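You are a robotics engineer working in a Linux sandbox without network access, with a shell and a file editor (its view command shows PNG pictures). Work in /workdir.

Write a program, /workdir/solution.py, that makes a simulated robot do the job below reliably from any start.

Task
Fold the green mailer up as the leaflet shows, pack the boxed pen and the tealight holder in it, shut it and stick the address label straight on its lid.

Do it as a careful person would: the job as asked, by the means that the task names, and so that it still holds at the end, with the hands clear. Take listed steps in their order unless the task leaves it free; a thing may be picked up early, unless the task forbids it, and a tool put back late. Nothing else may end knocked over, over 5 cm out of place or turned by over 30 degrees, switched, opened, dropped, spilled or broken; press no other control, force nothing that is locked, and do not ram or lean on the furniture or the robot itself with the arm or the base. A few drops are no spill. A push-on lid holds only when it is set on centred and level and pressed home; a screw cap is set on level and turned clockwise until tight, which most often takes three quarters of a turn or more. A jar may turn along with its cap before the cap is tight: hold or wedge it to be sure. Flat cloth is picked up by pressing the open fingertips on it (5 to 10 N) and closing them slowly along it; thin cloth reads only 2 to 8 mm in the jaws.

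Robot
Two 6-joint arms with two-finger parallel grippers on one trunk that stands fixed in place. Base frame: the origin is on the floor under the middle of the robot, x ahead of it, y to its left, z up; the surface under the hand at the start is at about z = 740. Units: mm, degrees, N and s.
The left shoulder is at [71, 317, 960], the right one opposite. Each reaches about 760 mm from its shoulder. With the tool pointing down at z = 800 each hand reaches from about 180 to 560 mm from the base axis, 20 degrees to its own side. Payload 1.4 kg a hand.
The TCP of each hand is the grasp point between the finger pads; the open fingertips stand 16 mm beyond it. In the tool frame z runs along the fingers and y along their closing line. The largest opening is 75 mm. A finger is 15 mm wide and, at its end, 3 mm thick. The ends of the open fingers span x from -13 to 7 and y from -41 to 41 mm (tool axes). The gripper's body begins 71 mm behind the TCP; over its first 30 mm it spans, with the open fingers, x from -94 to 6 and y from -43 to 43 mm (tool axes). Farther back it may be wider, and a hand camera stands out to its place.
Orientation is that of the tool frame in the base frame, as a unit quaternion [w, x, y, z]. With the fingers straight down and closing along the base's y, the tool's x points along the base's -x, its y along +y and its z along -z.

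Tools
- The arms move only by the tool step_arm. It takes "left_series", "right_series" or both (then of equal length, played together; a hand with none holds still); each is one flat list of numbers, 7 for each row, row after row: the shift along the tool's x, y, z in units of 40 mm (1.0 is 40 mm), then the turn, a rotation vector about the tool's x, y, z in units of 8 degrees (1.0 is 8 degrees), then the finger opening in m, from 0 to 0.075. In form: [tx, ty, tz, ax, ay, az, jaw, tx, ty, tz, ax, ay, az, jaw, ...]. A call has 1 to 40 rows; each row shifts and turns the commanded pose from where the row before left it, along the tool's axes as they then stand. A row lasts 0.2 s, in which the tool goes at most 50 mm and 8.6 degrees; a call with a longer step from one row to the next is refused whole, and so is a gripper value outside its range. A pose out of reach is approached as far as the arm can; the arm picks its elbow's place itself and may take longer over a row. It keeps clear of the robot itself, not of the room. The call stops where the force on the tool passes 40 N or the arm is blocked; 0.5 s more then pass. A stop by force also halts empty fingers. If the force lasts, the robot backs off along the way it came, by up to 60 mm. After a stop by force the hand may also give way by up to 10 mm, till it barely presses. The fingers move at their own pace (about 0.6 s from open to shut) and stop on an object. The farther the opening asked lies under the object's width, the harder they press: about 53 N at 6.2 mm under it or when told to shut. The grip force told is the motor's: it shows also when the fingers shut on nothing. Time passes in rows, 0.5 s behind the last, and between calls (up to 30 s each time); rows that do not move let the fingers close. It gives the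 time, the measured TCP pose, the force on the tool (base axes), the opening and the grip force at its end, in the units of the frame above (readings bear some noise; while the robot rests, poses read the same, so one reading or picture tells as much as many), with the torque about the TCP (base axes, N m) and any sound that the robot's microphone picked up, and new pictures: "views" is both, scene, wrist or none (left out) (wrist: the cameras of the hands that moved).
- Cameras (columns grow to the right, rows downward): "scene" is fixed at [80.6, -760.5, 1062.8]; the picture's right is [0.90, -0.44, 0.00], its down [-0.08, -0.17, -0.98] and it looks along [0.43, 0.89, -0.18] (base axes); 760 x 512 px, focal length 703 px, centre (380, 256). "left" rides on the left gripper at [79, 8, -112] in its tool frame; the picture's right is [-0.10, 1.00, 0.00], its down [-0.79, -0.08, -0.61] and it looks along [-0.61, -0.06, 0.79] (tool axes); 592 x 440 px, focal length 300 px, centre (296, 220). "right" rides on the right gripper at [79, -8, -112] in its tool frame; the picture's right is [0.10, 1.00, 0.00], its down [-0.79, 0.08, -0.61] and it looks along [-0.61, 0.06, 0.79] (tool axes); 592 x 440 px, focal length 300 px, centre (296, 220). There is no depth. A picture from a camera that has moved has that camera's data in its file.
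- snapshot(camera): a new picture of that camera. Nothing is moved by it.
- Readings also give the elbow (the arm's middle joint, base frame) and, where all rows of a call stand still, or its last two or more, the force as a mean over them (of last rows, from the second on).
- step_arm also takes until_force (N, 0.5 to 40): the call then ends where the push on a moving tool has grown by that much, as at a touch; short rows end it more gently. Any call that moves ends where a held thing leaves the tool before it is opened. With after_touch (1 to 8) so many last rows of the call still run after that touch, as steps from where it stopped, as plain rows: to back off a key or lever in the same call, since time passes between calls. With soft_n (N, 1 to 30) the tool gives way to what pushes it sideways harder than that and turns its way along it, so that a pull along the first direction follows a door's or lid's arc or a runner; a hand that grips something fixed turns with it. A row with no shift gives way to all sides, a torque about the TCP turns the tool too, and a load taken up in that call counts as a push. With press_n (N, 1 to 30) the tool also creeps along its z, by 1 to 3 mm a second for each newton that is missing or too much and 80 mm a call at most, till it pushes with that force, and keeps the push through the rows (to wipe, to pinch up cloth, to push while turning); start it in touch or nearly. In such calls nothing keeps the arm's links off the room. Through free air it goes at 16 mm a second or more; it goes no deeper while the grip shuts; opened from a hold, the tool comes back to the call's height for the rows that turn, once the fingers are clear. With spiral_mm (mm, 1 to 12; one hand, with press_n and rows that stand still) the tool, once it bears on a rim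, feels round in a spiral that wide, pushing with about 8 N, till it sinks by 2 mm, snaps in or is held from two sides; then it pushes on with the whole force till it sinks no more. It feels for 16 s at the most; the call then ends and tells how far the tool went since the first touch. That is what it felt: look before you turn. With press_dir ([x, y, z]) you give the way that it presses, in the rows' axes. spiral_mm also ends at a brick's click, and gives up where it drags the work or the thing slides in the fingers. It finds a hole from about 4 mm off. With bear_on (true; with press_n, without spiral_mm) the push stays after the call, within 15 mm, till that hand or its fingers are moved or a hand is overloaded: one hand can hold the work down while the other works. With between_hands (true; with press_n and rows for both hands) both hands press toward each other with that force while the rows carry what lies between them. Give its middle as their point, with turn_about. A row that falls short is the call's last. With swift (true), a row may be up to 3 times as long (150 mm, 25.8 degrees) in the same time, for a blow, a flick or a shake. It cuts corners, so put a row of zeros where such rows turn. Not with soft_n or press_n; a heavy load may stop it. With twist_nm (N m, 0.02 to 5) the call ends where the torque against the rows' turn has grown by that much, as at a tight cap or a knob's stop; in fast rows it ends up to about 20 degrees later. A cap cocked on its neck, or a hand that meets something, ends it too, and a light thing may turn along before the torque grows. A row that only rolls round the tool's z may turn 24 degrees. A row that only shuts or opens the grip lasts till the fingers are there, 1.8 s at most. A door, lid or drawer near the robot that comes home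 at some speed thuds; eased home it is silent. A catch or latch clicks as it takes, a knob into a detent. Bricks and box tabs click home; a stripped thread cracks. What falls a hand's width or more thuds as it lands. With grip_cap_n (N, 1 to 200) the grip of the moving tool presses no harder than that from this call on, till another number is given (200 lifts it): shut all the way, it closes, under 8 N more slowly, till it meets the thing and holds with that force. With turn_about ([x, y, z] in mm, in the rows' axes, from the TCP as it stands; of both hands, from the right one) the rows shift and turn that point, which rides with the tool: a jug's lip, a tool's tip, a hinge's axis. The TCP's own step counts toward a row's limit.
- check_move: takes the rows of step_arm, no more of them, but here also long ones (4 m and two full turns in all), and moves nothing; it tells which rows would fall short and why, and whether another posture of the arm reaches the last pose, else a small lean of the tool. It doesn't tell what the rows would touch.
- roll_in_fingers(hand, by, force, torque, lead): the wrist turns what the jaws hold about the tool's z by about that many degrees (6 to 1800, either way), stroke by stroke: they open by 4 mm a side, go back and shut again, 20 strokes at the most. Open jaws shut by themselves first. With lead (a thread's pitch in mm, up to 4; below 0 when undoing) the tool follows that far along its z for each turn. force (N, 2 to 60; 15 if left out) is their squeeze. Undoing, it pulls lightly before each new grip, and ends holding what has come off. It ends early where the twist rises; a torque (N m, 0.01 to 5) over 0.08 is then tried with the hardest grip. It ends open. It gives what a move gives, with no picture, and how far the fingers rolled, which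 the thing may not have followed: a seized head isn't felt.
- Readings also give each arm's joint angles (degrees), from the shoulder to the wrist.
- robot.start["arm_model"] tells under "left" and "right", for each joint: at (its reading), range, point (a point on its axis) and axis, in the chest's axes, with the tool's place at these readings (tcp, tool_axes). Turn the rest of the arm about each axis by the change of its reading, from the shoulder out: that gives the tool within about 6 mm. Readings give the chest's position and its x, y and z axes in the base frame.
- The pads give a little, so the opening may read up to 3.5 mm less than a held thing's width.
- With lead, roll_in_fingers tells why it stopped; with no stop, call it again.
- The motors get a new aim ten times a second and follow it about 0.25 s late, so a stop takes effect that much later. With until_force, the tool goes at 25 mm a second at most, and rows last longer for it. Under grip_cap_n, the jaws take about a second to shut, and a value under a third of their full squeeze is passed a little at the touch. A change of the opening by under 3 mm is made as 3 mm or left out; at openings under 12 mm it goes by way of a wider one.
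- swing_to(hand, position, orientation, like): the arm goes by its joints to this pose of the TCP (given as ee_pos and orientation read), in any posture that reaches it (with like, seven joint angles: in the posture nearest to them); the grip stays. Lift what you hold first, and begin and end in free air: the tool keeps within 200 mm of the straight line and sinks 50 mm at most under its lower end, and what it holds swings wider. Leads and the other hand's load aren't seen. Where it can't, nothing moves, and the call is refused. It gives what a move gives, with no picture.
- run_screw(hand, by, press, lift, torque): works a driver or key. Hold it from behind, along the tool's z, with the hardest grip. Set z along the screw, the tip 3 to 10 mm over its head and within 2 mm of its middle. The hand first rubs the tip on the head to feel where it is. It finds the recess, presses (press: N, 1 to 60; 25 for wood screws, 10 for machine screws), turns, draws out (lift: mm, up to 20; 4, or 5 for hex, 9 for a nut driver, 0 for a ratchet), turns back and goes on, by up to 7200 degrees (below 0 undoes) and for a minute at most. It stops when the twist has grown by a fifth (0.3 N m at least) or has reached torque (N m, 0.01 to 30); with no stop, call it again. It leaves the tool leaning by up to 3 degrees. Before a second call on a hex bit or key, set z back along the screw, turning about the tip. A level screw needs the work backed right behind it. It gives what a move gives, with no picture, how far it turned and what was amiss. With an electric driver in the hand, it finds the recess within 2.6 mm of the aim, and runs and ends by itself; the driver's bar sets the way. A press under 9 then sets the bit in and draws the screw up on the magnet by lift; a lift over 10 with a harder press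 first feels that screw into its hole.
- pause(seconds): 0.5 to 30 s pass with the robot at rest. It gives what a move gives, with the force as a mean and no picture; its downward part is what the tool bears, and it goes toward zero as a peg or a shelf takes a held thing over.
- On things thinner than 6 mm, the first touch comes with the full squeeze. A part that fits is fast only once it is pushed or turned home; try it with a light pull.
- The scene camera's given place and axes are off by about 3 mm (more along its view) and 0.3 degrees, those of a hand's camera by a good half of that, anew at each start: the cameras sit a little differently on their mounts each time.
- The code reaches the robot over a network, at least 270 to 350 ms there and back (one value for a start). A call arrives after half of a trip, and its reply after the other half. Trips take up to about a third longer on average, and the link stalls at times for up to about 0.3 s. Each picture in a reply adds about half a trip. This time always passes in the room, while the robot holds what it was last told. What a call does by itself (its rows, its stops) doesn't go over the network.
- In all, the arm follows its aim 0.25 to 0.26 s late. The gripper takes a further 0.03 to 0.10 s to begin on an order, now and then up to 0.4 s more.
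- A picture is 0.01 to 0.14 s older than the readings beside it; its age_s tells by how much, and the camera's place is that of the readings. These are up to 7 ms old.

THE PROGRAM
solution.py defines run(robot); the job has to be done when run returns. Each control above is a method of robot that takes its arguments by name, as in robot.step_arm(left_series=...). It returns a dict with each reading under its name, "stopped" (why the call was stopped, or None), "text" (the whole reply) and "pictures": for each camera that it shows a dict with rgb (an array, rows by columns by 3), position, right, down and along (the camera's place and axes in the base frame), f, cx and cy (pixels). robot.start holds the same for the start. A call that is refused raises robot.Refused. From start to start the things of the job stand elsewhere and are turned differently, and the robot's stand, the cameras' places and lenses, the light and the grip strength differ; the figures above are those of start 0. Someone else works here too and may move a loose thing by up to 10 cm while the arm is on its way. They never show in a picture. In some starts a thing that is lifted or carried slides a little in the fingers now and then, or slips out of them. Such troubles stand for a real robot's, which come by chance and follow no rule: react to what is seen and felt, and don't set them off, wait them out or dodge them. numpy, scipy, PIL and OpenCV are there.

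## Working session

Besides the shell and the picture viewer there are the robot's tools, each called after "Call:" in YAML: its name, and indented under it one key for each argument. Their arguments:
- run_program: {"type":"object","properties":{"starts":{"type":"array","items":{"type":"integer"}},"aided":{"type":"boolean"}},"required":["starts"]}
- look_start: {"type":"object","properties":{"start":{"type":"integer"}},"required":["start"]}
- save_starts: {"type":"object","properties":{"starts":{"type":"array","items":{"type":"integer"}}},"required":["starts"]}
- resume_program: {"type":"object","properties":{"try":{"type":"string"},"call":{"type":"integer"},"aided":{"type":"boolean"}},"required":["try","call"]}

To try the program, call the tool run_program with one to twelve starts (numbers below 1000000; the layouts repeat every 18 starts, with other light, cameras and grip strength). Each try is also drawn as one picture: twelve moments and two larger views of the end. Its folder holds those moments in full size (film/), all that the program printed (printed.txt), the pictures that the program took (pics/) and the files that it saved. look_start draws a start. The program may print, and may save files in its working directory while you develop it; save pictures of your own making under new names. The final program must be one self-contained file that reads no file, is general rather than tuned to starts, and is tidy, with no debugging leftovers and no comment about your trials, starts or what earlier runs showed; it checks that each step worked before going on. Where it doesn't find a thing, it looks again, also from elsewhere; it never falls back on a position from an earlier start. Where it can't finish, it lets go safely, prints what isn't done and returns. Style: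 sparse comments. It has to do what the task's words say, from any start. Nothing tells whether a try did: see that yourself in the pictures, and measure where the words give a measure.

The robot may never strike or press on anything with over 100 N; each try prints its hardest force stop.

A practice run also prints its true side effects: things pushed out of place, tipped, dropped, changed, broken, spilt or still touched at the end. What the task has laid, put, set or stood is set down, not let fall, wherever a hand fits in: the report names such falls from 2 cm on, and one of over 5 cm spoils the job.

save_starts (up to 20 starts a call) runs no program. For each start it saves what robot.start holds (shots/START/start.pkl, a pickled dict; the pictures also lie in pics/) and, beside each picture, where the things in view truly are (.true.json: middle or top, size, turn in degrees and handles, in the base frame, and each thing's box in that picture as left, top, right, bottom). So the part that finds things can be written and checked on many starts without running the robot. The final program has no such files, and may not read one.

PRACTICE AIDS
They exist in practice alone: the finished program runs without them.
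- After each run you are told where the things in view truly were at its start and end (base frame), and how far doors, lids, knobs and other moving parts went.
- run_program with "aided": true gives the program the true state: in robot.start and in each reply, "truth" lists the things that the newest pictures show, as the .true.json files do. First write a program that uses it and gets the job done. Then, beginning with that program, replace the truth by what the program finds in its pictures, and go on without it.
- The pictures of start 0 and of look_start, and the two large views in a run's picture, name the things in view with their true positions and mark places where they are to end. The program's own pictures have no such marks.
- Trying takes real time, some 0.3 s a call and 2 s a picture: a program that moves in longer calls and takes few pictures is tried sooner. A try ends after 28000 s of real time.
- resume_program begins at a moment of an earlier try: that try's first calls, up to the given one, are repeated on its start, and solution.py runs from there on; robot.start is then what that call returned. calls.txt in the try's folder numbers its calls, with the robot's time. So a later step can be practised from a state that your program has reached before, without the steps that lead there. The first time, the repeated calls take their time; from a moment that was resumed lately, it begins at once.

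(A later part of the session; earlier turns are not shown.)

View /workdir/runs/112_start423/film.png

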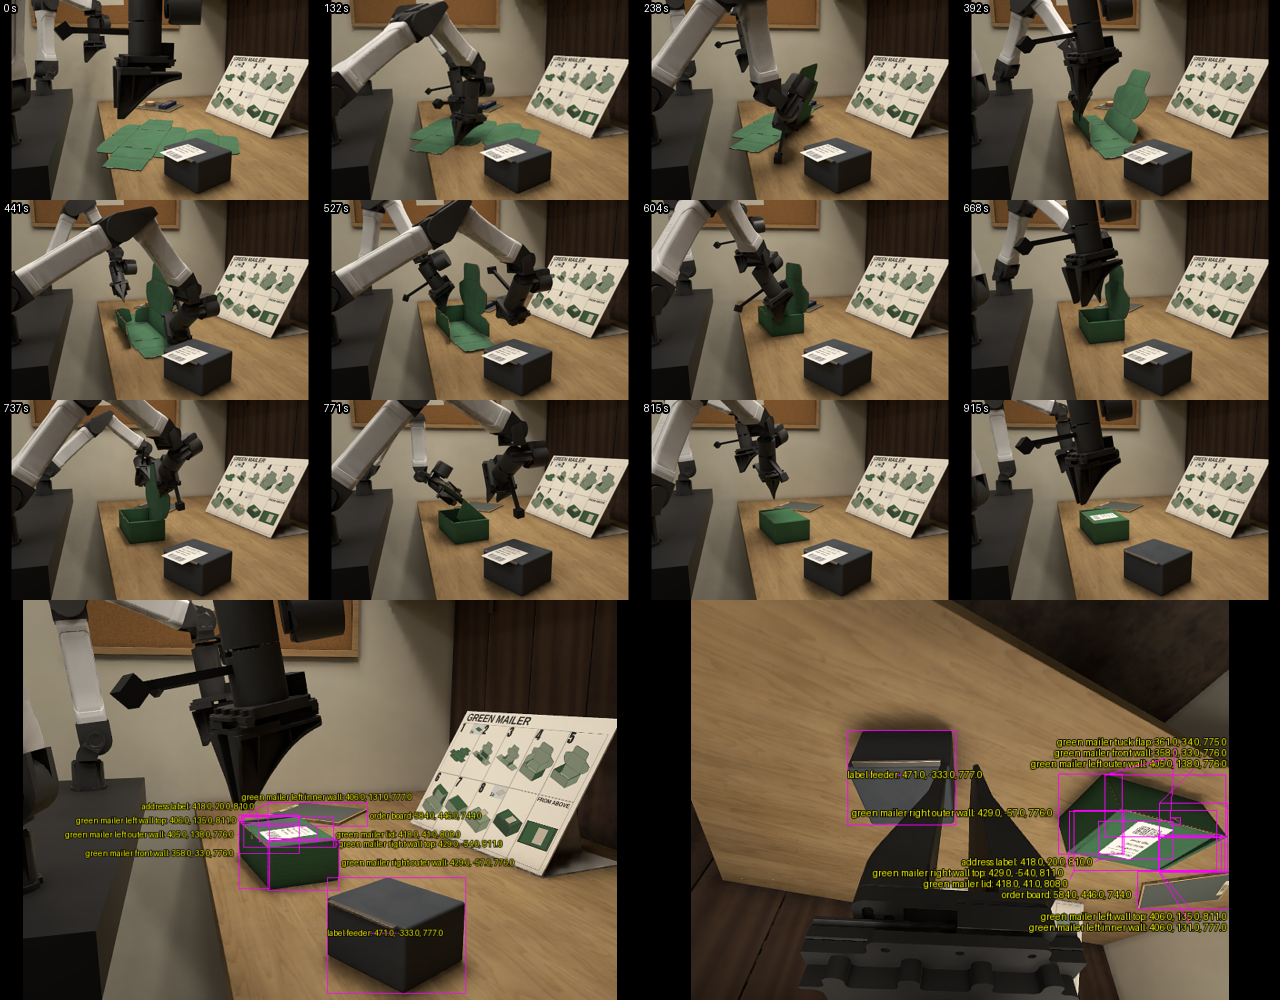

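View /workdir/runs/112_start315/film.png

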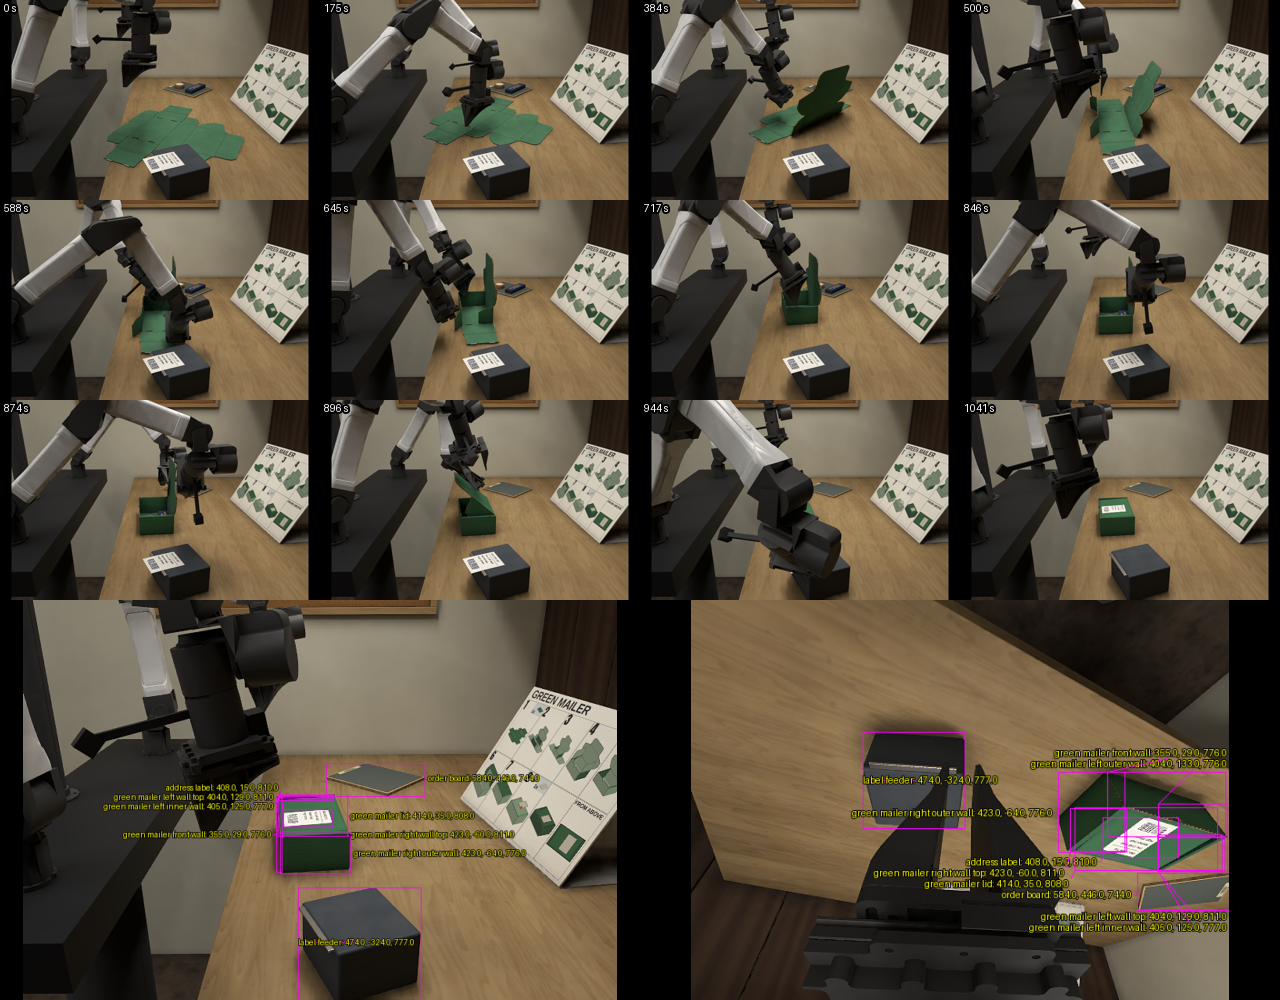

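```bash
cd /workdir && cmp solution.py runs/112_start315/solution.py && echo identical; grep -n -E "open\(|pickle|imwrite|truth|\.save|np\.load|import |print\(" solution.py; echo ---; grep -n "#" solution.py | grep -v -E "# -{10}" | cut -c1-170; echo ---; grep -n -i -E "start [0-9]|trial|run [0-9]|earlier|debug|todo|layout" solution.py | cut -c1-170; python3 -m pyflakes solution.py 2>&1 | head; awk '{ if (length($0)>m) m=length($0) } END {print m}' solution.py; grep -h -c Trouble runs/11[12]_start*/printed.txt | tr '\n' ' '; grep Trouble runs/11[12]_start*/printed.txt
```

```text
identical
2:import contextlib
3:import copy
4:import functools
5:import itertools
6:import re
8:import cv2
9:import numpy as np
10:from scipy import ndimage
11:from scipy.optimize import least_squares
12:from scipy.sparse.csgraph import dijkstra
13:from scipy.spatial.transform import Rotation
2459:        print(f'Not done well: the label is {abs(askew):.0f} degrees askew')
2502:            print('Trouble:', trouble)
2517:            print('Not done:', '; '.join(name for name, _ in STEPS[k:]))
2519:    print('The mailer is packed, shut and labelled.')
---
176:# Errors of the readings: joint offsets, give under gravity, tool offset, base offset.
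209:# Cuts through a finger: z, its two ends in x, its thickness.
280:# Mailer frame: u to the right, v to the lid, z up from the desk, origin in the middle of the base.
317:    # Sides are c: cut, f: fold, -: of no use to the eye.
343:# For each panel, the panels whose folding moves it.
752:        # What is tall in the middle is the leaflet, which leans back.
1018:                # A stop takes both commands back to the measured poses, also that of a hand that only holds.
1400:    # A double wall that stands by itself has its tabs in their slots.
1409:# The notch between an ear and a side flap takes a fingertip.
1425:        # A fingertip that leans outward and slides outward on the desk digs in.
1535:# Angle of the wall, angle of the ear that leads it, push downward, share of the way to the next place.
1712:# Angle of the outer wall, of the inner wall to it, lean of the tool outward and to the front, jaw, push outward and upward.
1717:# Angle of an ear, lean of the tool outward and to the back.
1928:# Width, jaw opening to take it and to leave it, where it is set down along v, and its outline as balls.
2091:# One hand, the keeper, folds its wing and then holds the lid by it; the other does its wing and the tuck flap.
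2096:# Distance from the lid's middle, depth before it, jaw opening, push inward and forward.
2258:# Label frame: u to the right of its text, v to the top. A grasp is (u, v) of the fingertips and their heading, left of v.
2263:# Heading of the grasp, and how far the label turns as it comes down on one edge or the other.
2265:# Headings near 55, at which either edge may come down first, are left out.
---
1301:def see(rig, folds=None, slid=2.0, cameras=(), span=20, earlier=(), or_else=None):
1310:    views, prior = [*earlier, *rig.snap(*cameras)], rig.track
python3.13: No module named pyflakes
125
0 1 0 0 0 0 0 1 0 1 0 0 0 0 0 0 0 0 0 0 0 0 0 0 runs/111_start307/printed.txt:Trouble: stopped in row 6 (left hand): the held thing left the tool; the commanded pose is now the measured one
runs/111_start319/printed.txt:Trouble: a move fell short
runs/111_start321/printed.txt:Trouble: the right hand has not got the ear
```

```bash
cd /workdir && grep -n '"""' solution.py | cut -c1-150 | sed -n 1,200p
```

```text
1:"""Folds the green mailer, packs the pen and the tealight holder, shuts it and labels it."""
111:    """The row for x in a table whose first column rises."""
117:    """The frame, or frames, of something at x, y and yaw."""
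144:    """Tool pose, and a point and the axis of each joint."""
159:    """Joint angles for tool poses, and the least margin (degrees or half millimetres) to any limit."""
194:    """The joint readings at which the tool is truly at T, and their margin."""
235:    """The least gap between two sets of balls."""
243:    """Fingers, body, wrist, boom and camera as rows of balls (x, y, z, radius) in the tool frame."""
254:    """The same for a pose or a stack of poses, then the wrist's motors, the forearm and the upper arm."""
275:    """How much nearer the robot lets a hand come to its own shoulder."""
290:    """A convex piece of card; the outline's last side is the crease to its parent."""
359:    """Takes a panel of the flat blank to where these folds bring it."""
364:    """Distance of each ball from the nearest panel."""
378:    """For rays from the eye through the points P: how far along (1 is at P) they first meet card."""
393:    """A picture with the pose T of its camera."""
408:        """Green over red, the same as a share, and green over blue as a share."""
421:        """Marks where these are in the way."""
442:    """Where edge points show, and the picture's unit normal to the edge there."""
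449:    """In each row, the place of the strong valid peak that lies nearest to the middle."""
465:    """The camera's pose in the tool frame, from the outline of the open fingers."""
498:    """The edges of the card that a view should show: steps from green to anything else, and cut edges on green."""
527:        """How far the edges move in the picture with the camera's pose; and with the mailer's place, folds and tilt."""
539:        """How many pixels from its place each edge is seen, and whether it is seen."""
558:        """The length of edge that is seen, less some for what is missing; edges that show in one place count once."""
566:    """Kalman filter over the errors of both arms and of the scene camera, the mailer's place and its folds."""
615:        """The poses of the cameras; how the mailer's state and they change with the filter's, and their own spread."""
626:        """The filter as it is with these pictures taken in; share and score tell how well they agree with it."""
662:        """Of these angles for a fold, the one that the pictures bear out best."""
674:        """The filter with the mailer, folded as it is believed to be, sought far round its last place."""
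716:    """For each camera, the colour of the desk round the flat blank."""
732:    """Whatever is not seen as bare wood stands in the way, as high as no picture sees wood past it."""
776:        """Puts blocks of known size in the place of the low heaps that stand there."""
805:    """Grey, and not much darker than this."""
811:    """The images' mean at a square grid of points; steep views count most."""
821:    """Known by the colour of its top against a band round it; half is half its length and width, or its radius."""
836:        """The place (x, y, yaw) of its top in a plane, and whether it is there; only this share of it need show."""
867:    """Finds the things, and enters them in the map of the desk."""
888:    """The pose that brings the fingertips, or a spot beside them, to a point."""
893:    """The joint readings for a pose; at the end of its reach the hand leans a little about its fingertips."""
913:        """Where the free hand comes to rest tells what pose the robot is really aiming at."""
924:        """Rows that take the joints there, allowing for their friction and for a push on something."""
937:    """The robot, moved by true poses. A way is a list of stops: pose, jaw opening and push."""
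958:        """A hard push that is not felt has been taken back by the robot."""
969:        """What may stand between a camera and the card, apart from the arms."""
988:        """Pictures from these cameras; those of the last move are used where there are any."""
996:        """Plays lists of (joints, jaw, push), one for each arm that moves, in the same time."""
1036:        """Steps along straight lines through the stops of a way."""
1062:        """Takes up what friction has left between the aim and the free hand."""
1071:        """The least distance of an arm from everything known, for a pose or a stack of poses."""
1079:        """Postures that take an arm to the goal through free air."""
1111:        """Where the robot keeps an arm from going on, it is tried with a wider berth."""
1132:    """Fingers down; the camera sticks out toward an angle, and the tool leans outward and back."""
1137:    """The fingers at a point, pointing down and away from the shoulder."""
1155:    """A hand led in the mailer's frame as the right one would be; the left one does the mirror image."""
1173:        """With places, the hand takes the mailer along to one for each stop."""
1179:        """Goes on stop by stop till the hand pushes that hard."""
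1201:    """Room round an arm. The command for a push downward lies lower and nearer to the robot, and needs room too."""
1210:    """A moment of the work: stops of the worker and its helper, and the folds as if the worker were the right hand.
1211:    With a share under 1, the mailer is only so far on its way to the place; one that may sway wants more room."""
1262:    """How cramped these scenes are with the mailer at the best place for them, that place, and the best way there."""
1282:    """The next place on a way that takes the mailer, and the hand that carries it, past everything to the goal."""
1302:    """Brings the mailer's place up to date, and the folds that should now have these angles."""
1335:    """Poses within reach and in the clear from which a hand sees the mailer."""
1345:    """Finds the flat blank, learns from it where hands and cameras truly are, and maps the desk."""
1379:    """Goes to the first stop of a way and looks; follows if the mailer is not where it was."""
1390:    """Measures the mailer's place and all its loose folds anew, from both sides."""
1415:    """The cost, the arm's shape and the stops for a closed finger that goes along in one of the four notches."""
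1444:    """Slides the flat blank to a place between a fingertip of each hand."""
1470:    """A hold gives three stops: before a wall, round it, and closed on it."""
1480:    """Takes the mailer along in the hand that holds it."""
1495:    """The best of these tasks (side, scenes), with an eye to the scenes that follow: its side, its place,
1496:    and the best of the carriers (hold, hand) to take the mailer there."""
1508:    """Carries the mailer to the best place for one of these tasks, and tells the task's side."""
1527:    """A hand that has a panel of the flat blank between its fingers; it comes from the right, slanting to the base."""
1555:    """A pad pushes on the ear's edge and takes it up by friction: hover, way in, way up, way out."""
1568:    """The lower finger goes under the raised ear and lifts it."""
1587:    """Square to a wall that leans far back, the outer finger would meet the desk."""
1653:    """Takes an ear and turns the wall over by it; the mailer goes along to where there is room for that."""
1741:    """A closed finger sweeps an ear round its upright crease: hover, way in, the stroke, way out."""
1756:    """A closed finger pushes the front wall upright again."""
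1765:    """A closed finger bends a lid that leans forward so far back that it stays upright."""
1775:    """The leading finger lies on the inner wall and rolls it over; the other one comes to back the outer wall."""
1784:    """The fingers astride the double wall, leaning inward so that only their tips press on it."""
1830:    """The wing of a lid that leans forward is in the way of the side flap."""
1838:    """The helper tilts the mailer so that a finger gets under the flap; held, loose and upright are its stops."""
1859:    """Squeezes the foot of the double wall and presses on its top till the tabs drop into their slots."""
1938:    """A closed finger pushes the pen to the back wall."""
1949:    """The pose in which the left hand takes a thing, and its stance in the box."""
1971:    """How high a thing at this place stands over the desk."""
1982:    """Looks for a thing round its last place; tells whether it is seen."""
1993:    """Looks all over the left arm's part of the desk."""
2004:    """The widest opening round the pen at which the fingers come down beside the tealight holder."""
2014:    """Picks a thing up with the left hand; gives the stance in which to set it down, or none if it lies in the box."""
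2049:    """Returns what the left hand still holds to where it was taken."""
2113:    """The way to the back of a wing."""
2119:    """The fingers are wide enough apart to pass a wing that is bent."""
2129:    """One finger is on the tuck flap, the other comes down on the lid."""
2144:    """The finger on the lid stays there and presses it shut, while the other one swings off the tuck flap."""
2169:    """Folds a wing flat on the lid, so that it stays square to it afterwards."""
2185:    """Ends with the keeper holding the lid by its wing; gives the lid's angle."""
2213:    """The keeper lets go only when the tuck flap is behind the front wall."""
2279:    """The label's far corner touches first and stays, while the hand sinks."""
2288:    """Two stops at which the left hand holds the label down."""
2299:    """The deeper the lower finger dips beside the feeder, the farther from it it has to stay."""
2306:    """The lower finger goes under the label's free corner and lifts it: hover, way in, pinch, way up."""
2317:    """How awkward it is to take the label at this heading, slope and dip."""
2329:    """Laying the label, which turns in the fingers as it peels off the feeder."""
2345:    """Looks for the label. If it lies otherwise, it has moved with the feeder, or on it in a pinch that failed."""
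2367:    """Pinches the label's free corner and peels it off the feeder."""
2394:    """Lays a label that is still in the hand back on its feeder."""
2402:    """Measures how the label lies between the fingers."""
2439:    """The label's place on the lid, if it is there."""
2466:    """The mailer first goes to where it can be packed, shut and labelled."""
2480:    """Lets go of everything but the label, and takes the hands away."""
```

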